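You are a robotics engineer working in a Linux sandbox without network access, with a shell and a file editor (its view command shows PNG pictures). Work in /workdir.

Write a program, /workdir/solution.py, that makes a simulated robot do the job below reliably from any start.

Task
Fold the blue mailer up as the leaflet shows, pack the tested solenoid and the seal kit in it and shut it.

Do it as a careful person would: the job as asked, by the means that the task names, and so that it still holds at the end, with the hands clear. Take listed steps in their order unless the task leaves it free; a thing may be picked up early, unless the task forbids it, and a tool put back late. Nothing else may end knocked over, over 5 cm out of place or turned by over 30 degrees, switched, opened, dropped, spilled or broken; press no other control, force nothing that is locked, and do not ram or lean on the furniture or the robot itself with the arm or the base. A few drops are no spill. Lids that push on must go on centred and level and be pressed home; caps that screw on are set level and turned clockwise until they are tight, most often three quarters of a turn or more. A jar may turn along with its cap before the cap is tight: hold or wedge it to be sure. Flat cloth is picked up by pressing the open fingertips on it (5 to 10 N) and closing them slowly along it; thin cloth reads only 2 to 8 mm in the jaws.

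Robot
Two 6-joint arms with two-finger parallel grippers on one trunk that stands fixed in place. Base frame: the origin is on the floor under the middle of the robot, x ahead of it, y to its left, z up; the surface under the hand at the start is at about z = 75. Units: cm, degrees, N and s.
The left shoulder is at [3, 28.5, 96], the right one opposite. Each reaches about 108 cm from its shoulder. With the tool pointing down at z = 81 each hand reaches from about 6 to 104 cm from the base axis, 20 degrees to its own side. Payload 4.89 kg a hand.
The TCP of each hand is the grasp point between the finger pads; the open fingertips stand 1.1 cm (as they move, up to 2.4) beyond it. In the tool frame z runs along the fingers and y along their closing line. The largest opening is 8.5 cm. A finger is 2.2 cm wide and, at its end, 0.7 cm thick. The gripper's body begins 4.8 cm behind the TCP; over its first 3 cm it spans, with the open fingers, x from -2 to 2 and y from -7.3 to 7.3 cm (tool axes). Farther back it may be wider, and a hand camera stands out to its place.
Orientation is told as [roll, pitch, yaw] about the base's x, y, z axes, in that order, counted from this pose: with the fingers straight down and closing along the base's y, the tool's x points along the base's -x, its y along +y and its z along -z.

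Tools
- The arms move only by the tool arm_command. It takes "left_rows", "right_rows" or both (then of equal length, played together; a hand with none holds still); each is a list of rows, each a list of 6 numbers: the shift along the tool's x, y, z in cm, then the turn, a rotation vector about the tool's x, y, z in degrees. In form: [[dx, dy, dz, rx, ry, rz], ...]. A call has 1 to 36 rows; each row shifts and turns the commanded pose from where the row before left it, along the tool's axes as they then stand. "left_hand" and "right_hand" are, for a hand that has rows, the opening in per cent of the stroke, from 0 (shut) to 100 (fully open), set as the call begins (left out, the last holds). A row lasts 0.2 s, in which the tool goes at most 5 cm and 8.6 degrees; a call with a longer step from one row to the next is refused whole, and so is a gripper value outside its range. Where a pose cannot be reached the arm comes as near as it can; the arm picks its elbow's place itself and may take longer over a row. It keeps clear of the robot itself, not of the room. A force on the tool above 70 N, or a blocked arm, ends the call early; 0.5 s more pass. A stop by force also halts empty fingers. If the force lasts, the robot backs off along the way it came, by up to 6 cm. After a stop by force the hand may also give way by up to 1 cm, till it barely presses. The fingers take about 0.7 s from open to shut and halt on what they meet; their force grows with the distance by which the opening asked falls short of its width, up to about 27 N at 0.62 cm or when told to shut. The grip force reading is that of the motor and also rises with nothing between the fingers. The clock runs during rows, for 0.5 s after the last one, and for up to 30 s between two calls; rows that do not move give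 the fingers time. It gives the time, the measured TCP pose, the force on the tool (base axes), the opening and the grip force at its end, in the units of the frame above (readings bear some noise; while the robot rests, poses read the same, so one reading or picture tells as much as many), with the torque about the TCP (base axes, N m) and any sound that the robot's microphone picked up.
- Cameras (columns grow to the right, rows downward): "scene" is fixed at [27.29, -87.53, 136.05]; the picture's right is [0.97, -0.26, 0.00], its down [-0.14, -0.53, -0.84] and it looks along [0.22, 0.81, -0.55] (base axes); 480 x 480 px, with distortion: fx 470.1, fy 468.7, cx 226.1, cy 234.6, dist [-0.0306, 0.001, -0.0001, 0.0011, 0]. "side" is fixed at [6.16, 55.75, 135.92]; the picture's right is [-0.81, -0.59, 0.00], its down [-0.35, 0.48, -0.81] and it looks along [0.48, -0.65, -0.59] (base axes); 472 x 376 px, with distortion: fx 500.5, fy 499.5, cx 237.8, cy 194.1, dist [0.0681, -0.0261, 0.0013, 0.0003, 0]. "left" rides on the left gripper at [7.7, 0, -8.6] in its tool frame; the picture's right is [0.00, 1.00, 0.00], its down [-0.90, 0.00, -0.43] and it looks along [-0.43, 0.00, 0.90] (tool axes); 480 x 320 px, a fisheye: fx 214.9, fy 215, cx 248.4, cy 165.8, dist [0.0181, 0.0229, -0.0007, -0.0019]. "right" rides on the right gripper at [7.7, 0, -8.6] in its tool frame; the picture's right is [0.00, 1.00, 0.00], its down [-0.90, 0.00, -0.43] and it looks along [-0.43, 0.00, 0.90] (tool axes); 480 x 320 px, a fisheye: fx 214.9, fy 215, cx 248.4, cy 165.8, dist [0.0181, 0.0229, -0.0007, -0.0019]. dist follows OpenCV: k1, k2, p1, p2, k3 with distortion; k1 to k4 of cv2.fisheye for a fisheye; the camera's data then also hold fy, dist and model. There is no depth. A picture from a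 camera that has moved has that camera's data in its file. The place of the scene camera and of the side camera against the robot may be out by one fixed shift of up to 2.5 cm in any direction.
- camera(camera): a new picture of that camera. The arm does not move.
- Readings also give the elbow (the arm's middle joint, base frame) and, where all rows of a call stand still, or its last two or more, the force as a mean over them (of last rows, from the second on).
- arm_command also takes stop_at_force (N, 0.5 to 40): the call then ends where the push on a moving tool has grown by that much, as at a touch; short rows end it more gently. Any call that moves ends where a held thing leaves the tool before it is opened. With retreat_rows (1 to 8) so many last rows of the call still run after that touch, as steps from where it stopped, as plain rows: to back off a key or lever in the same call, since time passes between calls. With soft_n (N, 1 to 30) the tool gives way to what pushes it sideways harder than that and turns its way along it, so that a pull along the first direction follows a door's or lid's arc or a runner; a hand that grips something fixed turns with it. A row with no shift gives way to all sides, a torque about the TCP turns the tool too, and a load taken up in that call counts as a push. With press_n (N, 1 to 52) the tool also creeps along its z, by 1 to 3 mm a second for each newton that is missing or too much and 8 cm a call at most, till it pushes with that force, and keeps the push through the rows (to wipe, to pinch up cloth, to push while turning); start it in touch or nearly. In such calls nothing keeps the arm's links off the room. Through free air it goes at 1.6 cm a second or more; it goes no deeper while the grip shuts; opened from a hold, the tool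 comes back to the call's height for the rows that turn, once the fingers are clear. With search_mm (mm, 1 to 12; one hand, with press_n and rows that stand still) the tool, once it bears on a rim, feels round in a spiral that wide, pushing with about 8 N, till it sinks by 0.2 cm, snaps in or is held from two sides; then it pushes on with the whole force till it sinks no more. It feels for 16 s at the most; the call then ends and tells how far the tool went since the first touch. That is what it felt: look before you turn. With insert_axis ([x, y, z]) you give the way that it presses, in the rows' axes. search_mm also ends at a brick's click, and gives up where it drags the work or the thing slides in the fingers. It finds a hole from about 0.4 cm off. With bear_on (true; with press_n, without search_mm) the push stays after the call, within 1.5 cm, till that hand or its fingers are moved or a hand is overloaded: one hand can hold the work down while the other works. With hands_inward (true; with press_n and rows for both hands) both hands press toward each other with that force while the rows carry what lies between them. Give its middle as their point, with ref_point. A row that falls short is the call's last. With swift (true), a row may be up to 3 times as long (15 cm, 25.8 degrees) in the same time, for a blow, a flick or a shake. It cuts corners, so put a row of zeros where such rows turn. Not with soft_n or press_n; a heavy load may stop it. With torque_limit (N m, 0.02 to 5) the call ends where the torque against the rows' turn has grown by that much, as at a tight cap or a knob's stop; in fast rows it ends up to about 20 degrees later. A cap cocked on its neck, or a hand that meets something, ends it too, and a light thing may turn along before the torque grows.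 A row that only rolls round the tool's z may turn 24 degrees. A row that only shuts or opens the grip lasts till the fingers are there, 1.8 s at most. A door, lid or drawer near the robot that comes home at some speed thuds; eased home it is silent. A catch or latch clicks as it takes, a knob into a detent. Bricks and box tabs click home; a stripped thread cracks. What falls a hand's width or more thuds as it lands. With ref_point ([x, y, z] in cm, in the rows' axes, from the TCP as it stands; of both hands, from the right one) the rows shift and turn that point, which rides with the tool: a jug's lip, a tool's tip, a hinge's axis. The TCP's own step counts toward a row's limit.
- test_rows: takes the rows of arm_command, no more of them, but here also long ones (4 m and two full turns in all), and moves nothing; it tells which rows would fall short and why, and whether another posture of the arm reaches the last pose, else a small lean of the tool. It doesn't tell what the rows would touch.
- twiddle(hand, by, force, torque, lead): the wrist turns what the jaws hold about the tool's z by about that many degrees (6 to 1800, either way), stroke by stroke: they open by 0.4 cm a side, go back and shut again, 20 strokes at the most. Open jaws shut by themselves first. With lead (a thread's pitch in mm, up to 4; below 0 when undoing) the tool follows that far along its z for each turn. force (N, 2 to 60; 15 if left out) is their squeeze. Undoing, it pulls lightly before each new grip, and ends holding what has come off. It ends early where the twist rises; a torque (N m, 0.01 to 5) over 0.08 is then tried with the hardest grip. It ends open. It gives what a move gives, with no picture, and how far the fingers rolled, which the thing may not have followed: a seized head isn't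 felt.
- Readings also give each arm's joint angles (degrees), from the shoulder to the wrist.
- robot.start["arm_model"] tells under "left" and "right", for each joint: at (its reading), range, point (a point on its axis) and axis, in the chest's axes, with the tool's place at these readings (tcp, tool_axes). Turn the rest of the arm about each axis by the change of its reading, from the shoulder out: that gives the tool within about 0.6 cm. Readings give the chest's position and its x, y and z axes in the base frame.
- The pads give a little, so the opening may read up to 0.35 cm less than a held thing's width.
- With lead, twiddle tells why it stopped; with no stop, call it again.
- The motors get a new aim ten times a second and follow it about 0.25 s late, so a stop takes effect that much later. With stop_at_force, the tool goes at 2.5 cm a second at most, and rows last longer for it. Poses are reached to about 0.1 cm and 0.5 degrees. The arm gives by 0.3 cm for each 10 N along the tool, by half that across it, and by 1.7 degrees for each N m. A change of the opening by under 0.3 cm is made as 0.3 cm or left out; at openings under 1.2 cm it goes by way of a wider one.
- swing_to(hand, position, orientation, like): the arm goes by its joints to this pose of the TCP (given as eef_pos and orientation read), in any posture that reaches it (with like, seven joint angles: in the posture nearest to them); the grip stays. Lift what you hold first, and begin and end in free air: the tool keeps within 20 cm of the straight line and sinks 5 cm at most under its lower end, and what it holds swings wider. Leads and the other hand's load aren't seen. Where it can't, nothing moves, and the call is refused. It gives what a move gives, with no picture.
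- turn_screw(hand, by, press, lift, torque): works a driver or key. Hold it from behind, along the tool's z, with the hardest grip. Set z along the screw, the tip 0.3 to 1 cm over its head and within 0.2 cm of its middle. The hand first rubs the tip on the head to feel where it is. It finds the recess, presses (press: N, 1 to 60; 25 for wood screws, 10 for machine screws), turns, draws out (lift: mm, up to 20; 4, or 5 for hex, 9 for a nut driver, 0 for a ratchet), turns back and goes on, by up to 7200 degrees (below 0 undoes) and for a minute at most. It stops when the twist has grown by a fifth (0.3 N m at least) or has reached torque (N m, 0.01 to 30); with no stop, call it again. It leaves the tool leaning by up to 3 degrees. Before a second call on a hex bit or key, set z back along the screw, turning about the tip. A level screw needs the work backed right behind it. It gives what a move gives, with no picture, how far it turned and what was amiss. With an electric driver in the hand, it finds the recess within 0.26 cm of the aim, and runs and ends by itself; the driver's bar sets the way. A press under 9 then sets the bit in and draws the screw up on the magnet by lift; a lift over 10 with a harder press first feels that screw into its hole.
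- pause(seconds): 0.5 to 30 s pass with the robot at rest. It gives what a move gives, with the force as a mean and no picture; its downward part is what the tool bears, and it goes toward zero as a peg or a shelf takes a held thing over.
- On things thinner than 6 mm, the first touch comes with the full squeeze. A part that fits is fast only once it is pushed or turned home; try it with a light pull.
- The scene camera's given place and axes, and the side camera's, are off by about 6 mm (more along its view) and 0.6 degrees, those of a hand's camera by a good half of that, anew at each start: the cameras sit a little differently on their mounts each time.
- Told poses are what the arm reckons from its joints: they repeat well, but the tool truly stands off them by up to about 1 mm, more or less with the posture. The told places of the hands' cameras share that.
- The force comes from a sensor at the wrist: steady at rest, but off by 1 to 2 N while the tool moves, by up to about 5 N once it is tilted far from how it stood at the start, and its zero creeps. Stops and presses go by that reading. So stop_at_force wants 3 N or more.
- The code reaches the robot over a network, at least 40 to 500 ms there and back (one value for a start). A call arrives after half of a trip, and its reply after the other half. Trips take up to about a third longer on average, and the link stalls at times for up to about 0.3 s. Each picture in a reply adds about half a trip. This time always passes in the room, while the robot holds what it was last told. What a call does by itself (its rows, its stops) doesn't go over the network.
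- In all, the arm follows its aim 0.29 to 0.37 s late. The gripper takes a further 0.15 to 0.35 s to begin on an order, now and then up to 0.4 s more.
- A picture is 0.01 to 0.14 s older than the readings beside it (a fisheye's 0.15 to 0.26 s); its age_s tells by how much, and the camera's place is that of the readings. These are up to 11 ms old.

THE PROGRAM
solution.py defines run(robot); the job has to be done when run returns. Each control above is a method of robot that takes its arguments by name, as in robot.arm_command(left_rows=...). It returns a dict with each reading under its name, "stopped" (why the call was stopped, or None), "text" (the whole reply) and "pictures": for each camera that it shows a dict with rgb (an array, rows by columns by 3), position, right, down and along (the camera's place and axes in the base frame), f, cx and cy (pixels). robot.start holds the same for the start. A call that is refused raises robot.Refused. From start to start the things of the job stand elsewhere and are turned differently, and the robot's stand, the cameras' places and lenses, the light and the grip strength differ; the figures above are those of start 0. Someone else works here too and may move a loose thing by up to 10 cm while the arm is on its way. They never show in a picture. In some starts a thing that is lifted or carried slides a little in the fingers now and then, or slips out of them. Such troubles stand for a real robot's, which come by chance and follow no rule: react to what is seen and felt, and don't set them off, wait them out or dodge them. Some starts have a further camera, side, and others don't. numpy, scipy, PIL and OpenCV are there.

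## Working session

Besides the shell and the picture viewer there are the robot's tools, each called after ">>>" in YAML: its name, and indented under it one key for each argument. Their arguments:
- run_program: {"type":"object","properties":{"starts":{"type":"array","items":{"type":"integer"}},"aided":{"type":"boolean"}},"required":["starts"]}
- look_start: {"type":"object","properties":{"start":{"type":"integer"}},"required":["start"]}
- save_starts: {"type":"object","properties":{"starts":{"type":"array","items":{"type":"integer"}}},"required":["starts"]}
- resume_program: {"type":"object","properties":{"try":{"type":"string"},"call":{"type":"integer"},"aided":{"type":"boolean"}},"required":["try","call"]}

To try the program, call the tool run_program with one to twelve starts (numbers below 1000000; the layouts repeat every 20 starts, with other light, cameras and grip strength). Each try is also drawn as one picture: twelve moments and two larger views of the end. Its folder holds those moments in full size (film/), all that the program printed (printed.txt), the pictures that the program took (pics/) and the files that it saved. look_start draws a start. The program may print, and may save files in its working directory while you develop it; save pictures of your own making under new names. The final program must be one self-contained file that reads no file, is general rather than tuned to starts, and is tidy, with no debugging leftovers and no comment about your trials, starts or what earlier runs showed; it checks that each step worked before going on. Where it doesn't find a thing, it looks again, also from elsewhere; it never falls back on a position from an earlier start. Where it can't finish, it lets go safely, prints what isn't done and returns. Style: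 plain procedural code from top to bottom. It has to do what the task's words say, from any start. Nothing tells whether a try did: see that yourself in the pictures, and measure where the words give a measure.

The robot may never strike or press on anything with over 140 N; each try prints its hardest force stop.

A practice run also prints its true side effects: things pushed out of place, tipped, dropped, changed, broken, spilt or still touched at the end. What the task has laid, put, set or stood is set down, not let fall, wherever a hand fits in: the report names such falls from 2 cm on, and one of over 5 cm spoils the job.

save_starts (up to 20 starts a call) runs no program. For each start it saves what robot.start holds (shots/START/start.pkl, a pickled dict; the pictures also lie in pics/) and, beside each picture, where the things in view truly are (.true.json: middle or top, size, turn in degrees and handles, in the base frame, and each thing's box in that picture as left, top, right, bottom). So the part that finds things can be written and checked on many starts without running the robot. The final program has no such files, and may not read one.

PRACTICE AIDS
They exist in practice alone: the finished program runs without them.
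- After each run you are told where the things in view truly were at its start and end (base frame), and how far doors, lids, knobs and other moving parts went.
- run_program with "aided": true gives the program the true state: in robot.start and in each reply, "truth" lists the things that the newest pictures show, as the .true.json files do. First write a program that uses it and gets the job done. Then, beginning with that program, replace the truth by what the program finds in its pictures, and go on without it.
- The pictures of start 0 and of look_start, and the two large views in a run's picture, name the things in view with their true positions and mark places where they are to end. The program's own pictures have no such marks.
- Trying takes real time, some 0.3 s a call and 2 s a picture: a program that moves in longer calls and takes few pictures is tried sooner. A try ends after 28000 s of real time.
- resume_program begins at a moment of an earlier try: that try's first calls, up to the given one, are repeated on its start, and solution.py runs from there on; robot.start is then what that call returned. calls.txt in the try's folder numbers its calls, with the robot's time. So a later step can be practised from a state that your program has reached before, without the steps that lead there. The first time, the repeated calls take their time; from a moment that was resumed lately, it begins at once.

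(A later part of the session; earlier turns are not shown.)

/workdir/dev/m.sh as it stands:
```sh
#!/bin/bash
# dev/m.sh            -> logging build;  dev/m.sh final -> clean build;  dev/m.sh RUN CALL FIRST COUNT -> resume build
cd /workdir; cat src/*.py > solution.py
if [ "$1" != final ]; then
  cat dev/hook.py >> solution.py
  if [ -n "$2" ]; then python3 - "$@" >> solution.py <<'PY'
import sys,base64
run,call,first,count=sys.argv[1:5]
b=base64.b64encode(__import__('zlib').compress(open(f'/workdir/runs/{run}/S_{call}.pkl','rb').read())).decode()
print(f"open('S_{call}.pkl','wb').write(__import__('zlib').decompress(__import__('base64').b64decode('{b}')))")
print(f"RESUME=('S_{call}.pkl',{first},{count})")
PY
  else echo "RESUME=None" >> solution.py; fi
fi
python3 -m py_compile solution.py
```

View /workdir/runs/083_start120/film.png

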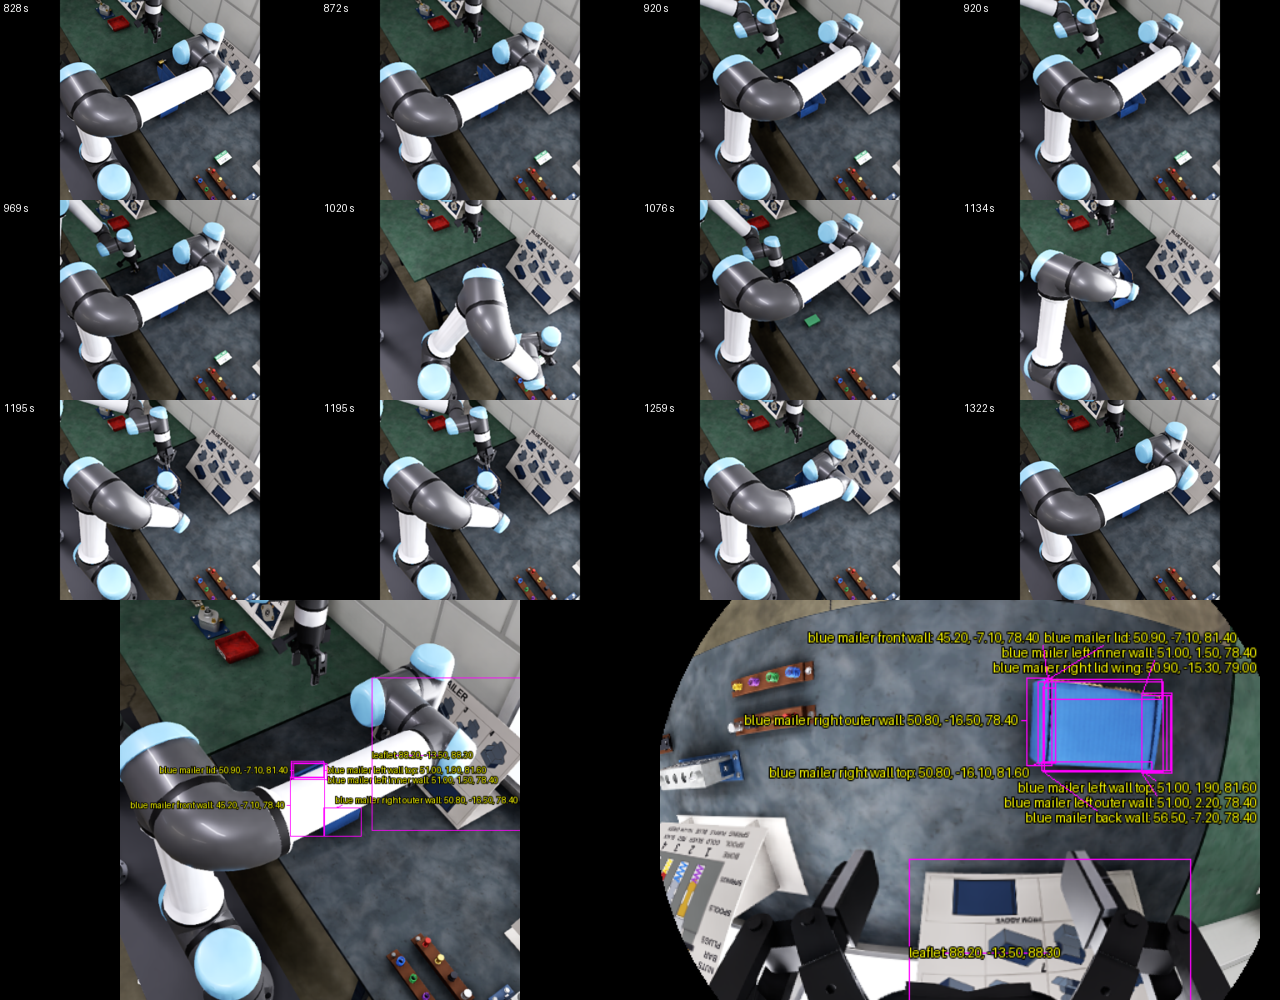

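```bash
cd /workdir; dev/m.sh final; cp solution.py dev/solution_run084.py; wc solution.py; python3 -m pyflakes solution.py 2>/dev/null | head
```

```text
 1410  8117 60126 solution.py
```

>>> run_program:
  starts: [310,311,312,313,314,315,316,317,318,319]

```text
start 310: the program ran to its end; ended at 1107 s after 417 calls; force stops 0; side effects: none; picture: runs/084_start310/film.png
truly, at the start (base frame, cm): blue mailer middle [64.1, 8.3, 75.1], turned -157.0 degrees; tested solenoid middle [62.1, 34.4, 76.2], turned 96.0 degrees; blue mailer inside top [64.3, 8.0, 75.3], turned -157.0 degrees; seal kit middle [63.5, -27.5, 75.9], turned 26.0 degrees; blue mailer right lid wing middle [61.1, -12.0, 75.1], turned to 0.0 degrees (shut 90.0, open 0.0); blue mailer right back ear middle [56.9, -4.2, 75.1], turned to 0.0 degrees (shut 90.0, open 0.0); blue mailer left front ear middle [71.4, 20.8, 75.1], turned to -0.0 degrees (shut 90.0, open 0.0); blue mailer right wall top middle [49.2, 2.1, 75.1], turned to -0.0 degrees (shut 90.0, open 0.0); blue mailer right inner wall middle [45.9, 0.8, 75.1], turned to -0.0 degrees (shut 90.0, open 0.0); blue mailer front wall middle [60.7, 16.5, 75.1], turned to 0.0 degrees (shut 90.0, open 0.0); blue mailer right outer wall middle [52.5, 3.5, 75.1], turned to -0.0 degrees (shut 90.0, open 0.0); blue mailer lid middle [70.9, -8.0, 75.1], turned to -0.0 degrees (shut 90.0, open 0.0); blue mailer back wall middle [67.6, 0.1, 75.1], turned to -0.0 degrees (shut 90.0, open 0.0); blue mailer tuck flap middle [74.1, -15.7, 75.1], turned to -0.0 degrees (shut 90.0, open 0.0); blue mailer left outer wall middle [75.8, 13.2, 75.1], turned to -0.0 degrees (shut 90.0, open 0.0); blue mailer right front ear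 middle [50.2, 12.0, 75.1], turned to -0.0 degrees (shut 90.0, open 0.0)
truly, at the end (base frame, cm): blue mailer middle [53.5, 2.1, 75.1], turned -90.0 degrees; tested solenoid middle [54.0, 5.8, 76.5], turned 91.0 degrees; blue mailer inside top [53.9, 2.1, 75.3], turned -90.0 degrees; seal kit middle [54.0, 0.0, 76.2], turned 1.0 degrees; blue mailer right wall top middle [53.6, -6.9, 81.6], turned to 94.1 degrees (shut 90.0, open 0.0); blue mailer left wall top middle [53.5, 11.1, 81.6], turned to 92.8 degrees (shut 90.0, open 0.0); blue mailer right lid wing middle [53.7, -6.0, 79.0], turned to 91.5 degrees (shut 90.0, open 0.0); blue mailer right back ear middle [56.7, -6.9, 78.2], turned to 89.5 degrees (shut 90.0, open 0.0); blue mailer left lid wing middle [53.6, 10.2, 79.0], turned to 92.2 degrees (shut 90.0, open 0.0); blue mailer right outer wall middle [53.6, -7.3, 78.4], turned to 89.6 degrees (shut 90.0, open 0.0); blue mailer left back ear middle [56.6, 11.1, 78.2], turned to 89.5 degrees (shut 90.0, open 0.0); blue mailer left outer wall middle [53.5, 11.4, 78.4], turned to 89.6 degrees (shut 90.0, open 0.0); blue mailer right inner wall middle [53.6, -6.5, 78.4], turned to 85.3 degrees (shut 90.0, open 0.0); blue mailer left inner wall middle [53.5, 10.7, 78.4], turned to 86.6 degrees (shut 90.0, open 0.0); blue mailer right front ear middle [50.4, -6.9, 78.3], turned to 89.5 degrees (shut 90.0, open 0.0); blue mailer left front ear middle [50.3, 11.1, 78.3], turned to 89.6 degrees (shut 90.0, open 0.0)
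truly, parts that move: blue mailer right lid wing turns from 90 (shut) to 0 (open) degrees: 0 at the start, -17.5 to 171.1 on the way, 91.5 at the end; blue mailer right back ear turns from 90 (shut) to 0 (open) degrees: 0 at the start, -77.3 to 168.4 on the way, 89.5 at the end; blue mailer left front ear turns from 90 (shut) to 0 (open) degrees: -0 at the start, -67.2 to 170.2 on the way, 89.6 at the end; blue mailer right wall top turns from 90 (shut) to 0 (open) degrees: -0 at the start, -0.7 to 98.7 on the way, 94.1 at the end; blue mailer right inner wall turns from 90 (shut) to 0 (open) degrees: -0 at the start, -0 to 100.8 on the way, 85.3 at the end; blue mailer front wall turns from 90 (shut) to 0 (open) degrees: 0 at the start, 0 to 160.2 on the way, 89.4 at the end; blue mailer right outer wall turns from 90 (shut) to 0 (open) degrees: -0 at the start, -0.4 to 90.4 on the way, 89.6 at the end; blue mailer lid turns from 90 (shut) to 0 (open) degrees: -0 at the start, -1.3 to 91.4 on the way, 91.4 at the end
The mailer is folded, packed and shut.

start 311: the program ran to its end; ended at 1136 s after 414 calls; force stops 0; side effects: none; picture: runs/084_start311/film.png
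truly, at the start (base frame, cm): blue mailer middle [41.7, 7.2, 75.1], turned -72.0 degrees; tested solenoid middle [42.5, 29.4, 76.2], turned -61.0 degrees; blue mailer inside top [42.1, 7.3, 75.3], turned -72.0 degrees; seal kit middle [40.3, -23.7, 75.9], turned 39.0 degrees; blue mailer left lid wing middle [55.3, 22.7, 75.1], turned to 0.0 degrees (shut 90.0, open 0.0); blue mailer left back ear middle [46.5, 20.8, 75.1], turned to 0.0 degrees (shut 90.0, open 0.0); blue mailer left inner wall middle [35.7, 26.0, 75.1], turned to 0.0 degrees (shut 90.0, open 0.0); blue mailer tuck flap middle [66.5, 15.2, 75.1], turned to -0.0 degrees (shut 90.0, open 0.0); blue mailer lid middle [58.5, 12.6, 75.1], turned to -0.0 degrees (shut 90.0, open 0.0); blue mailer left wall top middle [36.7, 22.6, 75.1], turned to 0.0 degrees (shut 90.0, open 0.0); blue mailer left outer wall middle [37.8, 19.2, 75.1], turned to -0.0 degrees (shut 90.0, open 0.0); blue mailer back wall middle [50.2, 9.9, 75.1], turned to -0.0 degrees (shut 90.0, open 0.0); blue mailer right inner wall middle [47.8, -11.6, 75.1], turned to 0.0 degrees (shut 90.0, open 0.0); leaflet middle [83.0, 2.1, 88.3], turned -91.0 degrees; blue mailer right wall top middle [46.7, -8.2, 75.1], turned to 0.0 degrees (shut 90.0, open 0.0); blue mailer right back ear middle [53.6, -1.1, 75.1], turned to 0.0 degrees (shut 90.0, open 0.0)
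truly, at the end (base frame, cm): blue mailer middle [50.5, 2.3, 75.1], turned -91.0 degrees; tested solenoid middle [50.8, 5.6, 76.5], turned -91.0 degrees; blue mailer inside top [50.9, 2.3, 75.3], turned -91.0 degrees; seal kit middle [50.6, 0.2, 76.2], turned -1.0 degrees; blue mailer left wall top middle [50.6, 11.3, 81.6], turned to 93.3 degrees (shut 90.0, open 0.0); blue mailer right wall top middle [50.4, -6.8, 81.6], turned to 93.3 degrees (shut 90.0, open 0.0); blue mailer left lid wing middle [50.7, 10.3, 79.0], turned to 92.6 degrees (shut 90.0, open 0.0); blue mailer left back ear middle [53.7, 11.2, 78.2], turned to 89.5 degrees (shut 90.0, open 0.0); blue mailer left outer wall middle [50.7, 11.6, 78.4], turned to 89.6 degrees (shut 90.0, open 0.0); blue mailer right lid wing middle [50.5, -5.9, 79.0], turned to 92.0 degrees (shut 90.0, open 0.0); blue mailer right back ear middle [53.4, -6.8, 78.2], turned to 89.5 degrees (shut 90.0, open 0.0); blue mailer left inner wall middle [50.6, 10.9, 78.4], turned to 86.0 degrees (shut 90.0, open 0.0); blue mailer right outer wall middle [50.3, -7.1, 78.4], turned to 89.6 degrees (shut 90.0, open 0.0); blue mailer right inner wall middle [50.4, -6.4, 78.4], turned to 86.0 degrees (shut 90.0, open 0.0); blue mailer left front ear middle [47.5, 11.3, 78.3], turned to 89.7 degrees (shut 90.0, open 0.0); blue mailer right front ear middle [47.2, -6.7, 78.3], turned to 89.5 degrees (shut 90.0, open 0.0)
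truly, parts that move: blue mailer left lid wing turns from 90 (shut) to 0 (open) degrees: 0 at the start, -17.1 to 171.4 on the way, 92.6 at the end; blue mailer left back ear turns from 90 (shut) to 0 (open) degrees: 0 at the start, -78.2 to 168.9 on the way, 89.5 at the end; blue mailer left inner wall turns from 90 (shut) to 0 (open) degrees: 0 at the start, 0 to 99.8 on the way, 86 at the end; blue mailer tuck flap turns from 90 (shut) to 0 (open) degrees: -0 at the start, -15.8 to 120.3 on the way, 88.5 at the end; blue mailer lid turns from 90 (shut) to 0 (open) degrees: -0 at the start, -2.2 to 91.2 on the way, 91.2 at the end; blue mailer left wall top turns from 90 (shut) to 0 (open) degrees: 0 at the start, 0 to 99.4 on the way, 93.3 at the end; blue mailer left outer wall turns from 90 (shut) to 0 (open) degrees: -0 at the start, -0 to 90.4 on the way, 89.6 at the end; blue mailer back wall turns from 90 (shut) to 0 (open) degrees: -0 at the start, -0 to 163 on the way, 91.1 at the end
The mailer is folded, packed and shut.

start 312: the program ran to its end; ended at 996 s after 416 calls; force stops 0; side effects: none; picture: runs/084_start312/film.png
truly, at the start (base frame, cm): blue mailer middle [53.0, 2.7, 75.1], turned -81.0 degrees; tested solenoid middle [42.3, 24.8, 76.2], turned -1.0 degrees; blue mailer inside top [53.4, 2.8, 75.3], turned -81.0 degrees; seal kit middle [47.6, -20.3, 75.9], turned 96.0 degrees; blue mailer right inner wall middle [56.1, -16.7, 75.1], turned to 0.0 degrees (shut 90.0, open 0.0); blue mailer right wall top middle [55.6, -13.2, 75.1], turned to 0.0 degrees (shut 90.0, open 0.0); blue mailer left lid wing middle [68.7, 16.0, 75.1], turned to 0.0 degrees (shut 90.0, open 0.0); blue mailer right back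 ear middle [63.5, -7.2, 75.1], turned to 0.0 degrees (shut 90.0, open 0.0); blue mailer right outer wall middle [55.0, -9.7, 75.1], turned to -0.0 degrees (shut 90.0, open 0.0); blue mailer left back ear middle [59.8, 15.5, 75.1], turned to 0.0 degrees (shut 90.0, open 0.0); blue mailer right lid wing middle [72.1, -4.9, 75.1], turned to 0.0 degrees (shut 90.0, open 0.0); blue mailer right front ear middle [46.2, -10.0, 75.1], turned to -0.0 degrees (shut 90.0, open 0.0); blue mailer left inner wall middle [49.9, 22.2, 75.1], turned to 0.0 degrees (shut 90.0, open 0.0); blue mailer lid middle [70.4, 5.5, 75.1], turned to -0.0 degrees (shut 90.0, open 0.0); blue mailer left wall top middle [50.4, 18.7, 75.1], turned to 0.0 degrees (shut 90.0, open 0.0); blue mailer tuck flap middle [78.7, 6.9, 75.1], turned to -0.0 degrees (shut 90.0, open 0.0)
truly, at the end (base frame, cm): blue mailer middle [50.2, -2.6, 75.1], turned -89.0 degrees; tested solenoid middle [50.4, 0.9, 76.5], turned 91.0 degrees; blue mailer inside top [50.6, -2.6, 75.3], turned -89.0 degrees; seal kit middle [50.3, -4.7, 76.2], turned 1.0 degrees; blue mailer right wall top middle [50.3, -11.6, 81.6], turned to 92.0 degrees (shut 90.0, open 0.0); blue mailer left wall top middle [50.0, 6.4, 81.6], turned to 94.1 degrees (shut 90.0, open 0.0); blue mailer right lid wing middle [50.5, -10.8, 79.0], turned to 90.4 degrees (shut 90.0, open 0.0); blue mailer right back ear middle [53.4, -11.5, 78.2], turned to 89.5 degrees (shut 90.0, open 0.0); blue mailer right outer wall middle [50.3, -11.9, 78.4], turned to 89.6 degrees (shut 90.0, open 0.0); blue mailer left lid wing middle [50.2, 5.6, 79.0], turned to 90.4 degrees (shut 90.0, open 0.0); blue mailer left back ear middle [53.1, 6.5, 78.2], turned to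 89.5 degrees (shut 90.0, open 0.0); blue mailer right inner wall middle [50.3, -11.2, 78.4], turned to 87.4 degrees (shut 90.0, open 0.0); blue mailer left outer wall middle [50.0, 6.8, 78.4], turned to 89.6 degrees (shut 90.0, open 0.0); blue mailer left inner wall middle [50.0, 6.0, 78.4], turned to 85.2 degrees (shut 90.0, open 0.0); blue mailer right front ear middle [47.2, -11.7, 78.3], turned to 89.5 degrees (shut 90.0, open 0.0); blue mailer left front ear middle [46.8, 6.4, 78.3], turned to 89.5 degrees (shut 90.0, open 0.0)
truly, parts that move: blue mailer right inner wall turns from 90 (shut) to 0 (open) degrees: 0 at the start, 0 to 108.7 on the way, 87.4 at the end; blue mailer right wall top turns from 90 (shut) to 0 (open) degrees: 0 at the start, 0 to 98.4 on the way, 92 at the end; blue mailer left lid wing turns from 90 (shut) to 0 (open) degrees: 0 at the start, -17.2 to 169.9 on the way, 90.4 at the end; blue mailer right back ear turns from 90 (shut) to 0 (open) degrees: 0 at the start, -75.2 to 168.6 on the way, 89.5 at the end; blue mailer right outer wall turns from 90 (shut) to 0 (open) degrees: -0 at the start, -0 to 90.4 on the way, 89.6 at the end; blue mailer left back ear turns from 90 (shut) to 0 (open) degrees: 0 at the start, -75.2 to 168.1 on the way, 89.5 at the end; blue mailer right lid wing turns from 90 (shut) to 0 (open) degrees: 0 at the start, -17 to 170.9 on the way, 90.4 at the end; blue mailer right front ear turns from 90 (shut) to 0 (open) degrees: -0 at the start, -74.8 to 170.8 on the way, 89.5 at the end
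The mailer is folded, packed and shut.

start 313: the program ran to its end; ended at 1046 s after 397 calls; force stops 0; side effects: none; picture: runs/084_start313/film.png
truly, at the start (base frame, cm): blue mailer middle [59.3, 7.0, 75.1], turned -75.0 degrees; tested solenoid middle [75.2, 30.2, 76.2], turned 21.0 degrees; blue mailer inside top [59.7, 7.1, 75.3], turned -75.0 degrees; seal kit middle [64.9, -25.6, 75.9], turned 33.0 degrees; red spool middle [63.5, -35.1, 77.6], turned -90.0 degrees; blue mailer right inner wall middle [64.6, -12.0, 75.1], turned to 0.0 degrees (shut 90.0, open 0.0); blue spring middle [56.0, -35.1, 76.7], turned -90.0 degrees; blue mailer right wall top middle [63.6, -8.6, 75.1], turned to 0.0 degrees (shut 90.0, open 0.0); gold spool middle [63.5, -39.7, 77.5], turned -90.0 degrees; blue mailer right front ear middle [53.9, -6.5, 75.1], turned to -0.0 degrees (shut 90.0, open 0.0); green spring middle [56.0, -39.7, 76.6], turned -90.0 degrees; blue mailer right outer wall middle [62.7, -5.2, 75.1], turned to -0.0 degrees (shut 90.0, open 0.0); blue mailer left lid wing middle [73.5, 21.9, 75.1], turned to 0.0 degrees (shut 90.0, open 0.0); blue mailer left back ear middle [64.7, 20.4, 75.1], turned to 0.0 degrees (shut 90.0, open 0.0); black spool middle [63.5, -44.3, 77.4], turned -90.0 degrees; blue mailer left inner wall middle [54.1, 26.0, 75.1], turned to 0.0 degrees (shut 90.0, open 0.0)
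truly, at the end (base frame, cm): blue mailer middle [53.5, 7.7, 75.1], turned -91.0 degrees; tested solenoid middle [53.7, 11.3, 76.5], turned 88.0 degrees; blue mailer inside top [53.9, 7.7, 75.3], turned -91.0 degrees; blue mailer left wall top middle [53.7, 16.7, 81.6], turned to 94.0 degrees (shut 90.0, open 0.0); blue mailer right wall top middle [53.3, -1.3, 81.6], turned to 93.5 degrees (shut 90.0, open 0.0); blue mailer left lid wing middle [53.8, 15.8, 79.0], turned to 92.0 degrees (shut 90.0, open 0.0); blue mailer right lid wing middle [53.4, -0.5, 79.0], turned to 91.8 degrees (shut 90.0, open 0.0); blue mailer left back ear middle [56.8, 16.6, 78.2], turned to 89.5 degrees (shut 90.0, open 0.0); blue mailer left outer wall middle [53.7, 17.0, 78.4], turned to 89.6 degrees (shut 90.0, open 0.0); blue mailer right outer wall middle [53.3, -1.7, 78.4], turned to 89.6 degrees (shut 90.0, open 0.0); blue mailer left inner wall middle [53.7, 16.3, 78.4], turned to 85.4 degrees (shut 90.0, open 0.0); blue mailer right inner wall middle [53.3, -1.0, 78.4], turned to 85.9 degrees (shut 90.0, open 0.0); blue mailer left front ear middle [50.5, 16.8, 78.3], turned to 89.5 degrees (shut 90.0, open 0.0); blue mailer right front ear middle [50.1, -1.3, 78.3], turned to 89.5 degrees (shut 90.0, open 0.0); blue mailer lid middle [53.5, 7.7, 81.4], turned to 91.4 degrees (shut 90.0, open 0.0); blue mailer back wall middle [59.1, 7.5, 78.4], turned to 91.0 degrees (shut 90.0, open 0.0)
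truly, parts that move: blue mailer right inner wall turns from 90 (shut) to 0 (open) degrees: 0 at the start, 0 to 103.3 on the way, 85.9 at the end; blue mailer right wall top turns from 90 (shut) to 0 (open) degrees: 0 at the start, -0.6 to 98.2 on the way, 93.5 at the end; blue mailer right front ear turns from 90 (shut) to 0 (open) degrees: -0 at the start, -74.4 to 170.3 on the way, 89.5 at the end; blue mailer right outer wall turns from 90 (shut) to 0 (open) degrees: -0 at the start, -1.7 to 90.4 on the way, 89.6 at the end; blue mailer left lid wing turns from 90 (shut) to 0 (open) degrees: 0 at the start, -17.6 to 172 on the way, 92 at the end; blue mailer left back ear turns from 90 (shut) to 0 (open) degrees: 0 at the start, -76.8 to 167 on the way, 89.5 at the end; blue mailer left inner wall turns from 90 (shut) to 0 (open) degrees: 0 at the start, 0 to 109.1 on the way, 85.4 at the end; blue mailer right back ear turns from 90 (shut) to 0 (open) degrees: 0 at the start, -76.8 to 167.9 on the way, 89.5 at the end
The mailer is folded, packed and shut.

start 314: the program ran to its end; ended at 1057 s after 417 calls; force stops 0; side effects: none; picture: runs/084_start314/film.png
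truly, at the start (base frame, cm): blue mailer middle [53.2, -4.6, 75.1], turned -94.0 degrees; tested solenoid middle [44.4, 29.2, 76.2], turned -102.0 degrees; blue mailer inside top [53.6, -4.6, 75.3], turned -94.0 degrees; seal kit middle [63.7, -27.3, 75.9], turned 180.0 degrees; red spool middle [53.5, -45.1, 77.6], turned -90.0 degrees; blue mailer left inner wall middle [54.5, 15.1, 75.1], turned to 0.0 degrees (shut 90.0, open 0.0); gold spool middle [53.5, -49.7, 77.5], turned -90.0 degrees; blue mailer left wall top middle [54.3, 11.6, 75.1], turned to 0.0 degrees (shut 90.0, open 0.0); blue mailer right lid wing middle [70.2, -16.3, 75.1], turned to 0.0 degrees (shut 90.0, open 0.0); blue mailer right inner wall middle [52.0, -24.3, 75.1], turned to 0.0 degrees (shut 90.0, open 0.0); blue mailer right back ear middle [61.3, -16.6, 75.1], turned to 0.0 degrees (shut 90.0, open 0.0); blue mailer left outer wall middle [54.0, 8.0, 75.1], turned to -0.0 degrees (shut 90.0, open 0.0); blue mailer left back ear middle [62.7, 6.3, 75.1], turned to 0.0 degrees (shut 90.0, open 0.0); blue mailer right wall top middle [52.2, -20.7, 75.1], turned to 0.0 degrees (shut 90.0, open 0.0); black spool middle [53.5, -54.3, 77.4], turned -90.0 degrees; blue spring middle [46.0, -45.1, 76.7], turned -90.0 degrees
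truly, at the end (base frame, cm): blue mailer middle [50.8, -2.6, 75.1], turned -90.0 degrees; tested solenoid middle [50.9, 0.9, 76.5], turned -90.0 degrees; blue mailer inside top [51.2, -2.6, 75.3], turned -90.0 degrees; seal kit middle [51.1, -4.6, 76.2], turned -180.0 degrees; blue mailer left wall top middle [50.8, 6.4, 81.6], turned to 93.8 degrees (shut 90.0, open 0.0); blue mailer right wall top middle [50.8, -11.6, 81.6], turned to 92.6 degrees (shut 90.0, open 0.0); blue mailer left lid wing middle [51.0, 5.6, 79.0], turned to 90.4 degrees (shut 90.0, open 0.0); blue mailer right lid wing middle [51.0, -10.7, 79.0], turned to 91.2 degrees (shut 90.0, open 0.0); blue mailer left back ear middle [53.9, 6.4, 78.2], turned to 89.5 degrees (shut 90.0, open 0.0); blue mailer right back ear middle [53.9, -11.6, 78.2], turned to 89.5 degrees (shut 90.0, open 0.0); blue mailer left outer wall middle [50.8, 6.8, 78.4], turned to 89.6 degrees (shut 90.0, open 0.0); blue mailer right outer wall middle [50.8, -11.9, 78.4], turned to 89.6 degrees (shut 90.0, open 0.0); blue mailer left inner wall middle [50.8, 6.0, 78.4], turned to 85.5 degrees (shut 90.0, open 0.0); blue mailer right inner wall middle [50.8, -11.2, 78.4], turned to 86.8 degrees (shut 90.0, open 0.0); blue mailer left front ear middle [47.6, 6.4, 78.3], turned to 89.5 degrees (shut 90.0, open 0.0); blue mailer right front ear middle [47.7, -11.6, 78.3], turned to 89.5 degrees (shut 90.0, open 0.0)
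truly, parts that move: blue mailer left inner wall turns from 90 (shut) to 0 (open) degrees: 0 at the start, 0 to 99.9 on the way, 85.5 at the end; blue mailer left wall top turns from 90 (shut) to 0 (open) degrees: 0 at the start, -0.7 to 99.5 on the way, 93.8 at the end; blue mailer right lid wing turns from 90 (shut) to 0 (open) degrees: 0 at the start, -17.3 to 171.2 on the way, 91.2 at the end; blue mailer right inner wall turns from 90 (shut) to 0 (open) degrees: 0 at the start, 0 to 101 on the way, 86.8 at the end; blue mailer right back ear turns from 90 (shut) to 0 (open) degrees: 0 at the start, -77.9 to 168.2 on the way, 89.5 at the end; blue mailer left outer wall turns from 90 (shut) to 0 (open) degrees: -0 at the start, -0.8 to 90.4 on the way, 89.6 at the end; blue mailer left back ear turns from 90 (shut) to 0 (open) degrees: 0 at the start, -77.9 to 169 on the way, 89.5 at the end; blue mailer right wall top turns from 90 (shut) to 0 (open) degrees: 0 at the start, 0 to 98.3 on the way, 92.6 at the end
The mailer is folded, packed and shut.

start 315: the program ran to its end; ended at 1166 s after 442 calls; force stops 0; side effects: none; picture: runs/084_start315/film.png
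truly, at the start (base frame, cm): blue mailer middle [63.0, -4.9, 75.1], turned -113.0 degrees; tested solenoid middle [54.5, 20.6, 76.2], turned 121.0 degrees; blue mailer inside top [63.4, -5.1, 75.3], turned -113.0 degrees; seal kit middle [73.2, -34.0, 75.9], turned 95.0 degrees; blue mailer right inner wall middle [55.3, -23.1, 75.1], turned to 0.0 degrees (shut 90.0, open 0.0); blue mailer right wall top middle [56.7, -19.8, 75.1], turned to 0.0 degrees (shut 90.0, open 0.0); blue mailer right outer wall middle [58.1, -16.5, 75.1], turned to -0.0 degrees (shut 90.0, open 0.0); blue mailer right back ear middle [66.6, -19.0, 75.1], turned to 0.0 degrees (shut 90.0, open 0.0); blue mailer left front ear middle [59.5, 9.1, 75.1], turned to -0.0 degrees (shut 90.0, open 0.0); blue mailer right front ear middle [50.5, -12.1, 75.1], turned to -0.0 degrees (shut 90.0, open 0.0); blue mailer front wall middle [54.9, -1.5, 75.1], turned to 0.0 degrees (shut 90.0, open 0.0); blue mailer left outer wall middle [68.0, 6.6, 75.1], turned to -0.0 degrees (shut 90.0, open 0.0); blue mailer left wall top middle [69.4, 9.9, 75.1], turned to 0.0 degrees (shut 90.0, open 0.0); blue mailer left inner wall middle [70.8, 13.2, 75.1], turned to 0.0 degrees (shut 90.0, open 0.0); blue mailer right lid wing middle [75.1, -21.6, 75.1], turned to 0.0 degrees (shut 90.0, open 0.0); blue mailer back wall middle [71.2, -8.4, 75.1], turned to -0.0 degrees (shut 90.0, open 0.0)
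truly, at the end (base frame, cm): blue mailer middle [53.7, -6.9, 75.1], turned -90.0 degrees; tested solenoid middle [53.5, -3.4, 76.5], turned -90.0 degrees; blue mailer inside top [54.1, -6.9, 75.3], turned -90.0 degrees; seal kit middle [53.9, -9.0, 76.2], turned 0.0 degrees; blue mailer left wall top middle [53.6, 2.1, 81.6], turned to 92.8 degrees (shut 90.0, open 0.0); blue mailer right wall top middle [53.7, -15.9, 81.6], turned to 93.0 degrees (shut 90.0, open 0.0); blue mailer right lid wing middle [53.8, -15.0, 79.0], turned to 90.8 degrees (shut 90.0, open 0.0); blue mailer left lid wing middle [53.8, 1.2, 79.0], turned to 92.1 degrees (shut 90.0, open 0.0); blue mailer left back ear middle [56.7, 2.1, 78.2], turned to 89.5 degrees (shut 90.0, open 0.0); blue mailer right back ear middle [56.8, -15.9, 78.2], turned to 89.5 degrees (shut 90.0, open 0.0); blue mailer left outer wall middle [53.6, 2.5, 78.4], turned to 89.6 degrees (shut 90.0, open 0.0); blue mailer right outer wall middle [53.7, -16.2, 78.4], turned to 89.6 degrees (shut 90.0, open 0.0); blue mailer left inner wall middle [53.6, 1.8, 78.4], turned to 86.5 degrees (shut 90.0, open 0.0); blue mailer right inner wall middle [53.7, -15.5, 78.4], turned to 86.4 degrees (shut 90.0, open 0.0); blue mailer left front ear middle [50.5, 2.1, 78.3], turned to 89.6 degrees (shut 90.0, open 0.0); blue mailer right front ear middle [50.5, -15.9, 78.3], turned to 89.5 degrees (shut 90.0, open 0.0)
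truly, parts that move: blue mailer right inner wall turns from 90 (shut) to 0 (open) degrees: 0 at the start, 0 to 109.6 on the way, 86.4 at the end; blue mailer right wall top turns from 90 (shut) to 0 (open) degrees: 0 at the start, 0 to 98.6 on the way, 93 at the end; blue mailer right outer wall turns from 90 (shut) to 0 (open) degrees: -0 at the start, -0 to 90.4 on the way, 89.6 at the end; blue mailer right back ear turns from 90 (shut) to 0 (open) degrees: 0 at the start, -76.7 to 168.1 on the way, 89.5 at the end; blue mailer left front ear turns from 90 (shut) to 0 (open) degrees: -0 at the start, -67.7 to 168.9 on the way, 89.6 at the end; blue mailer right front ear turns from 90 (shut) to 0 (open) degrees: -0 at the start, -75.3 to 171.3 on the way, 89.5 at the end; blue mailer front wall turns from 90 (shut) to 0 (open) degrees: 0 at the start, 0 to 160.3 on the way, 89.2 at the end; blue mailer left outer wall turns from 90 (shut) to 0 (open) degrees: -0 at the start, -0.9 to 90.4 on the way, 89.6 at the end
Setback on the way to pack the solenoid: stopped in row 12 (left hand): the held thing left the tool; the commanded pose is now the measured one
The mailer is folded, packed and shut.

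start 316: the program ran to its end; ended at 1185 s after 436 calls; force stops 0; side effects: none; picture: runs/084_start316/film.png
truly, at the start (base frame, cm): blue mailer middle [52.5, 1.9, 75.1], turned -31.0 degrees; tested solenoid middle [47.0, 35.4, 76.2], turned -128.0 degrees; blue mailer inside top [52.7, 2.3, 75.3], turned -31.0 degrees; seal kit middle [47.2, -20.0, 75.9], turned 156.0 degrees; blue mailer left lid wing middle [52.4, 22.5, 75.1], turned to 0.0 degrees (shut 90.0, open 0.0); blue mailer tuck flap middle [65.8, 24.3, 75.1], turned to -0.0 degrees (shut 90.0, open 0.0); blue mailer left back ear middle [47.1, 15.4, 75.1], turned to 0.0 degrees (shut 90.0, open 0.0); blue mailer lid middle [61.5, 17.1, 75.1], turned to -0.0 degrees (shut 90.0, open 0.0); blue mailer right front ear middle [57.8, -11.5, 75.1], turned to -0.0 degrees (shut 90.0, open 0.0); blue mailer front wall middle [47.9, -5.7, 75.1], turned to 0.0 degrees (shut 90.0, open 0.0); blue mailer right outer wall middle [63.3, -4.5, 75.1], turned to -0.0 degrees (shut 90.0, open 0.0); blue mailer back wall middle [57.1, 9.6, 75.1], turned to -0.0 degrees (shut 90.0, open 0.0); blue mailer right wall top middle [66.4, -6.4, 75.1], turned to 0.0 degrees (shut 90.0, open 0.0); blue mailer right inner wall middle [69.4, -8.2, 75.1], turned to 0.0 degrees (shut 90.0, open 0.0); blue mailer left wall top middle [38.6, 10.3, 75.1], turned to -0.0 degrees (shut 90.0, open 0.0); blue mailer left outer wall middle [41.7, 8.4, 75.1], turned to -0.0 degrees (shut 90.0, open 0.0)
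truly, at the end (base frame, cm): blue mailer middle [50.6, 2.0, 75.1], turned -90.0 degrees; tested solenoid middle [50.7, 5.4, 76.5], turned -90.0 degrees; blue mailer inside top [51.0, 2.0, 75.3], turned -90.0 degrees; blue mailer left wall top middle [50.6, 11.0, 81.6], turned to 93.5 degrees (shut 90.0, open 0.0); blue mailer right wall top middle [50.6, -7.0, 81.6], turned to 92.3 degrees (shut 90.0, open 0.0); blue mailer left lid wing middle [50.8, 10.1, 79.0], turned to 92.4 degrees (shut 90.0, open 0.0); blue mailer right lid wing middle [50.7, -6.1, 79.0], turned to 91.3 degrees (shut 90.0, open 0.0); blue mailer left back ear middle [53.7, 11.0, 78.2], turned to 89.5 degrees (shut 90.0, open 0.0); blue mailer right back ear middle [53.7, -7.0, 78.2], turned to 89.5 degrees (shut 90.0, open 0.0); blue mailer left outer wall middle [50.6, 11.4, 78.4], turned to 89.6 degrees (shut 90.0, open 0.0); blue mailer right outer wall middle [50.6, -7.3, 78.4], turned to 89.6 degrees (shut 90.0, open 0.0); blue mailer left inner wall middle [50.6, 10.6, 78.4], turned to 85.9 degrees (shut 90.0, open 0.0); blue mailer right inner wall middle [50.6, -6.6, 78.4], turned to 87.1 degrees (shut 90.0, open 0.0); blue mailer left front ear middle [47.4, 11.0, 78.3], turned to 89.5 degrees (shut 90.0, open 0.0); blue mailer right front ear middle [47.4, -7.0, 78.3], turned to 89.5 degrees (shut 90.0, open 0.0); blue mailer lid middle [50.7, 2.0, 81.4], turned to 91.5 degrees (shut 90.0, open 0.0)
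truly, parts that move: blue mailer left lid wing turns from 90 (shut) to 0 (open) degrees: 0 at the start, -17 to 172 on the way, 92.4 at the end; blue mailer tuck flap turns from 90 (shut) to 0 (open) degrees: -0 at the start, -16.3 to 121.6 on the way, 88.1 at the end; blue mailer left back ear turns from 90 (shut) to 0 (open) degrees: 0 at the start, -77.8 to 170.7 on the way, 89.5 at the end; blue mailer lid turns from 90 (shut) to 0 (open) degrees: -0 at the start, -1.9 to 91.5 on the way, 91.5 at the end; blue mailer right front ear turns from 90 (shut) to 0 (open) degrees: -0 at the start, -75.2 to 170.1 on the way, 89.5 at the end; blue mailer front wall turns from 90 (shut) to 0 (open) degrees: 0 at the start, 0 to 160.3 on the way, 89.7 at the end; blue mailer right outer wall turns from 90 (shut) to 0 (open) degrees: -0 at the start, -0.4 to 90.4 on the way, 89.6 at the end; blue mailer back wall turns from 90 (shut) to 0 (open) degrees: -0 at the start, -0 to 163 on the way, 90.7 at the end
Setback on the way to pack the solenoid: stopped in row 10 (left hand): the held thing left the tool; the commanded pose is now the measured one
The mailer is folded, packed and shut.

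start 317: the program ran to its end; ended at 1150 s after 472 calls; force stops 0; side effects: none; picture: runs/084_start317/film.png
truly, at the start (base frame, cm): blue mailer middle [56.6, -12.9, 75.1], turned 68.0 degrees; tested solenoid middle [43.9, 19.9, 76.2], turned -11.0 degrees; blue mailer inside top [56.2, -12.8, 75.3], turned 68.0 degrees; seal kit middle [33.1, -44.6, 75.9], turned 66.0 degrees; red spool middle [43.5, -55.1, 77.6], turned -90.0 degrees; blue mailer left inner wall middle [49.3, -31.2, 75.1], turned to 0.0 degrees (shut 90.0, open 0.0); blue mailer left front ear middle [60.5, -26.8, 75.1], turned to -0.0 degrees (shut 90.0, open 0.0); blue mailer left wall top middle [50.6, -28.0, 75.1], turned to 0.0 degrees (shut 90.0, open 0.0); gold spool middle [43.5, -59.7, 77.5], turned -90.0 degrees; blue mailer right back ear middle [52.7, 1.0, 75.1], turned to 0.0 degrees (shut 90.0, open 0.0); blue mailer left outer wall middle [51.9, -24.6, 75.1], turned to -0.0 degrees (shut 90.0, open 0.0); blue mailer right wall top middle [62.6, 2.1, 75.1], turned to 0.0 degrees (shut 90.0, open 0.0); blue mailer right inner wall middle [63.9, 5.4, 75.1], turned to 0.0 degrees (shut 90.0, open 0.0); blue mailer right outer wall middle [61.2, -1.2, 75.1], turned to -0.0 degrees (shut 90.0, open 0.0); black spool middle [43.5, -64.3, 77.4], turned -90.0 degrees; blue mailer right lid wing middle [44.1, 3.5, 75.1], turned to 0.0 degrees (shut 90.0, open 0.0)
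truly, at the end (base frame, cm): blue mailer middle [50.1, -6.8, 75.1], turned -90.0 degrees; tested solenoid middle [50.5, -3.3, 76.5], turned 90.0 degrees; blue mailer inside top [50.5, -6.8, 75.3], turned -90.0 degrees; seal kit middle [50.6, -8.7, 76.2], turned -180.0 degrees; blue mailer right wall top middle [50.1, -15.8, 81.6], turned to 93.0 degrees (shut 90.0, open 0.0); blue mailer right lid wing middle [50.2, -15.0, 79.0], turned to 89.9 degrees (shut 90.0, open 0.0); blue mailer right back ear middle [53.2, -15.7, 78.2], turned to 89.5 degrees (shut 90.0, open 0.0); blue mailer right outer wall middle [50.1, -16.1, 78.4], turned to 89.6 degrees (shut 90.0, open 0.0); blue mailer right inner wall middle [50.1, -15.4, 78.4], turned to 86.3 degrees (shut 90.0, open 0.0); blue mailer right front ear middle [47.0, -15.8, 78.3], turned to 89.5 degrees (shut 90.0, open 0.0); blue mailer lid middle [50.1, -6.8, 81.4], turned to 91.2 degrees (shut 90.0, open 0.0); blue mailer back wall middle [55.7, -6.7, 78.4], turned to 91.2 degrees (shut 90.0, open 0.0); blue mailer left wall top middle [50.0, 2.3, 81.6], turned to 92.4 degrees (shut 90.0, open 0.0); leaflet middle [82.8, -15.9, 88.3], turned -94.0 degrees; blue mailer tuck flap middle [44.7, -6.8, 78.3], turned to 88.4 degrees (shut 90.0, open 0.0); blue mailer front wall middle [44.4, -6.8, 78.4], turned to 89.2 degrees (shut 90.0, open 0.0)
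truly, parts that move: blue mailer left inner wall turns from 90 (shut) to 0 (open) degrees: 0 at the start, 0 to 110.2 on the way, 87 at the end; blue mailer left front ear turns from 90 (shut) to 0 (open) degrees: -0 at the start, -66.5 to 172 on the way, 89.6 at the end; blue mailer left wall top turns from 90 (shut) to 0 (open) degrees: 0 at the start, -0.6 to 99.4 on the way, 92.4 at the end; blue mailer right back ear turns from 90 (shut) to 0 (open) degrees: 0 at the start, -77.6 to 167.8 on the way, 89.5 at the end; blue mailer left outer wall turns from 90 (shut) to 0 (open) degrees: -0 at the start, -1.2 to 90.4 on the way, 89.6 at the end; blue mailer right wall top turns from 90 (shut) to 0 (open) degrees: 0 at the start, -0.1 to 98.3 on the way, 93 at the end; blue mailer right inner wall turns from 90 (shut) to 0 (open) degrees: 0 at the start, 0 to 108.7 on the way, 86.3 at the end; blue mailer right outer wall turns from 90 (shut) to 0 (open) degrees: -0 at the start, -0 to 90.4 on the way, 89.6 at the end
Setback on the way to shut the lid: the lid does not stay shut with its flap inside
Setback on the way to shut the lid: the right hand could not get where it was sent
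Setback on the way to shut the lid: the right hand could not get where it was sent
Setback on the way to shut the lid: the right hand could not get where it was sent
Setback on the way to shut the lid: the right hand could not get where it was sent
Setback on the way to shut the lid: the right hand could not get where it was sent
Not done: shut the lid

start 318: the program ran to its end; ended at 989 s after 403 calls; force stops 0; side effects: none; picture: runs/084_start318/film.png
truly, at the start (base frame, cm): blue mailer middle [65.7, 8.3, 75.1], turned -55.0 degrees; tested solenoid middle [68.0, 36.2, 76.2], turned -145.0 degrees; blue mailer inside top [66.0, 8.5, 75.3], turned -55.0 degrees; seal kit middle [59.3, -15.0, 75.9], turned 112.0 degrees; blue mailer right front ear middle [65.0, -6.2, 75.1], turned to -0.0 degrees (shut 90.0, open 0.0); blue mailer front wall middle [58.4, 3.2, 75.1], turned to 0.0 degrees (shut 90.0, open 0.0); blue mailer right outer wall middle [72.8, -2.1, 75.1], turned to -0.0 degrees (shut 90.0, open 0.0); blue mailer right wall top middle [74.9, -5.0, 75.1], turned to 0.0 degrees (shut 90.0, open 0.0); blue mailer left inner wall middle [54.4, 24.5, 75.1], turned to 0.0 degrees (shut 90.0, open 0.0); blue spring middle [56.0, -35.1, 76.7], turned -90.0 degrees; blue mailer right inner wall middle [76.9, -7.9, 75.1], turned to 0.0 degrees (shut 90.0, open 0.0); red spool middle [63.5, -35.1, 77.6], turned -90.0 degrees; blue mailer left wall top middle [56.5, 21.6, 75.1], turned to 0.0 degrees (shut 90.0, open 0.0); blue mailer left front ear middle [51.9, 12.7, 75.1], turned to -0.0 degrees (shut 90.0, open 0.0); blue mailer left back ear middle [66.3, 22.7, 75.1], turned to 0.0 degrees (shut 90.0, open 0.0); blue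 mailer left outer wall middle [58.5, 18.6, 75.1], turned to -0.0 degrees (shut 90.0, open 0.0)
truly, at the end (base frame, cm): blue mailer middle [54.5, 6.9, 75.1], turned -91.0 degrees; tested solenoid middle [54.7, 10.4, 76.5], turned -90.0 degrees; blue mailer inside top [54.9, 6.9, 75.3], turned -91.0 degrees; seal kit middle [54.7, 4.9, 76.2], turned 179.0 degrees; blue mailer left wall top middle [54.6, 15.9, 81.6], turned to 92.9 degrees (shut 90.0, open 0.0); blue mailer right wall top middle [54.4, -2.2, 81.6], turned to 91.9 degrees (shut 90.0, open 0.0); blue mailer left lid wing middle [54.7, 15.0, 79.0], turned to 91.3 degrees (shut 90.0, open 0.0); blue mailer right lid wing middle [54.5, -1.3, 79.0], turned to 90.7 degrees (shut 90.0, open 0.0); blue mailer right back ear middle [57.4, -2.2, 78.2], turned to 89.5 degrees (shut 90.0, open 0.0); blue mailer left back ear middle [57.7, 15.8, 78.2], turned to 89.5 degrees (shut 90.0, open 0.0); blue mailer left outer wall middle [54.6, 16.2, 78.4], turned to 89.6 degrees (shut 90.0, open 0.0); blue mailer right outer wall middle [54.4, -2.5, 78.4], turned to 89.6 degrees (shut 90.0, open 0.0); blue mailer left inner wall middle [54.6, 15.5, 78.4], turned to 86.4 degrees (shut 90.0, open 0.0); blue mailer right inner wall middle [54.4, -1.8, 78.4], turned to 87.4 degrees (shut 90.0, open 0.0); blue mailer left front ear middle [51.4, 15.9, 78.3], turned to 89.6 degrees (shut 90.0, open 0.0); blue mailer right front ear middle [51.2, -2.1, 78.3], turned to 89.5 degrees (shut 90.0, open 0.0)
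truly, parts that move: blue mailer right front ear turns from 90 (shut) to 0 (open) degrees: -0 at the start, -75.7 to 172 on the way, 89.5 at the end; blue mailer front wall turns from 90 (shut) to 0 (open) degrees: 0 at the start, 0 to 160.4 on the way, 89.2 at the end; blue mailer right outer wall turns from 90 (shut) to 0 (open) degrees: -0 at the start, -0.1 to 90.4 on the way, 89.6 at the end; blue mailer right wall top turns from 90 (shut) to 0 (open) degrees: 0 at the start, -0.7 to 98.7 on the way, 91.9 at the end; blue mailer left inner wall turns from 90 (shut) to 0 (open) degrees: 0 at the start, 0 to 106 on the way, 86.4 at the end; blue mailer right inner wall turns from 90 (shut) to 0 (open) degrees: 0 at the start, 0 to 106.1 on the way, 87.4 at the end; blue mailer left wall top turns from 90 (shut) to 0 (open) degrees: 0 at the start, 0 to 99.5 on the way, 92.9 at the end; blue mailer left front ear turns from 90 (shut) to 0 (open) degrees: -0 at the start, -68.4 to 171.6 on the way, 89.6 at the end
The mailer is folded, packed and shut.

start 319: the program ran to its end; ended at 1067 s after 429 calls; force stops 0; side effects: none; picture: runs/084_start319/film.png
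truly, at the start (base frame, cm): blue mailer middle [49.1, -4.4, 75.1], turned 146.0 degrees; tested solenoid middle [52.2, 22.4, 76.2], turned -106.0 degrees; blue mailer inside top [48.9, -4.7, 75.3], turned 146.0 degrees; seal kit middle [41.4, -38.7, 75.9], turned -67.0 degrees; blue mailer left lid wing middle [48.2, -25.0, 75.1], turned to 0.0 degrees (shut 90.0, open 0.0); blue mailer left inner wall middle [65.5, -15.3, 75.1], turned to 0.0 degrees (shut 90.0, open 0.0); blue mailer left back ear middle [53.8, -18.1, 75.1], turned to 0.0 degrees (shut 90.0, open 0.0); red spool middle [43.5, -50.1, 77.6], turned -90.0 degrees; blue mailer left wall top middle [62.6, -13.4, 75.1], turned to 0.0 degrees (shut 90.0, open 0.0); blue mailer left outer wall middle [59.6, -11.4, 75.1], turned to -0.0 degrees (shut 90.0, open 0.0); gold spool middle [43.5, -54.7, 77.5], turned -90.0 degrees; blue mailer front wall middle [54.0, 3.0, 75.1], turned to 0.0 degrees (shut 90.0, open 0.0); leaflet middle [84.4, -5.0, 88.3], turned -90.0 degrees; blue mailer right front ear middle [44.4, 9.3, 75.1], turned to -0.0 degrees (shut 90.0, open 0.0); blue mailer left front ear middle [63.5, -3.5, 75.1], turned to -0.0 degrees (shut 90.0, open 0.0); black spool middle [43.5, -59.3, 77.4], turned -90.0 degrees
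truly, at the end (base frame, cm): blue mailer middle [50.1, -7.0, 75.1], turned -90.0 degrees; tested solenoid middle [50.2, -3.4, 76.5], turned -90.0 degrees; blue mailer inside top [50.5, -7.0, 75.3], turned -90.0 degrees; seal kit middle [50.4, -8.9, 76.2], turned 0.0 degrees; blue mailer right wall top middle [50.1, -16.0, 81.6], turned to 93.4 degrees (shut 90.0, open 0.0); blue mailer left wall top middle [50.1, 2.1, 81.6], turned to 93.0 degrees (shut 90.0, open 0.0); blue mailer right lid wing middle [50.2, -15.1, 79.0], turned to 90.3 degrees (shut 90.0, open 0.0); blue mailer right back ear middle [53.1, -16.0, 78.2], turned to 89.5 degrees (shut 90.0, open 0.0); blue mailer left lid wing middle [50.2, 1.2, 79.0], turned to 91.3 degrees (shut 90.0, open 0.0); blue mailer right outer wall middle [50.1, -16.3, 78.4], turned to 89.6 degrees (shut 90.0, open 0.0); blue mailer left back ear middle [53.2, 2.0, 78.2], turned to 89.5 degrees (shut 90.0, open 0.0); blue mailer left outer wall middle [50.1, 2.4, 78.4], turned to 89.6 degrees (shut 90.0, open 0.0); blue mailer right inner wall middle [50.1, -15.6, 78.4], turned to 86.0 degrees (shut 90.0, open 0.0); blue mailer left inner wall middle [50.1, 1.7, 78.4], turned to 86.4 degrees (shut 90.0, open 0.0); blue mailer right front ear middle [46.9, -16.0, 78.3], turned to 89.5 degrees (shut 90.0, open 0.0); blue mailer left front ear middle [46.9, 2.1, 78.3], turned to 89.5 degrees (shut 90.0, open 0.0)
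truly, parts that move: blue mailer left lid wing turns from 90 (shut) to 0 (open) degrees: 0 at the start, -17.4 to 172 on the way, 91.3 at the end; blue mailer left inner wall turns from 90 (shut) to 0 (open) degrees: 0 at the start, 0 to 106.2 on the way, 86.4 at the end; blue mailer left back ear turns from 90 (shut) to 0 (open) degrees: 0 at the start, -78.2 to 170.8 on the way, 89.5 at the end; blue mailer left wall top turns from 90 (shut) to 0 (open) degrees: 0 at the start, -0.7 to 99.5 on the way, 93 at the end; blue mailer left outer wall turns from 90 (shut) to 0 (open) degrees: -0 at the start, -1.9 to 90.4 on the way, 89.6 at the end; blue mailer front wall turns from 90 (shut) to 0 (open) degrees: 0 at the start, 0 to 160 on the way, 89.3 at the end; blue mailer right front ear turns from 90 (shut) to 0 (open) degrees: -0 at the start, -74.3 to 172 on the way, 89.5 at the end; blue mailer left front ear turns from 90 (shut) to 0 (open) degrees: -0 at the start, -67.5 to 168.4 on the way, 89.5 at the end
The mailer is folded, packed and shut.
```

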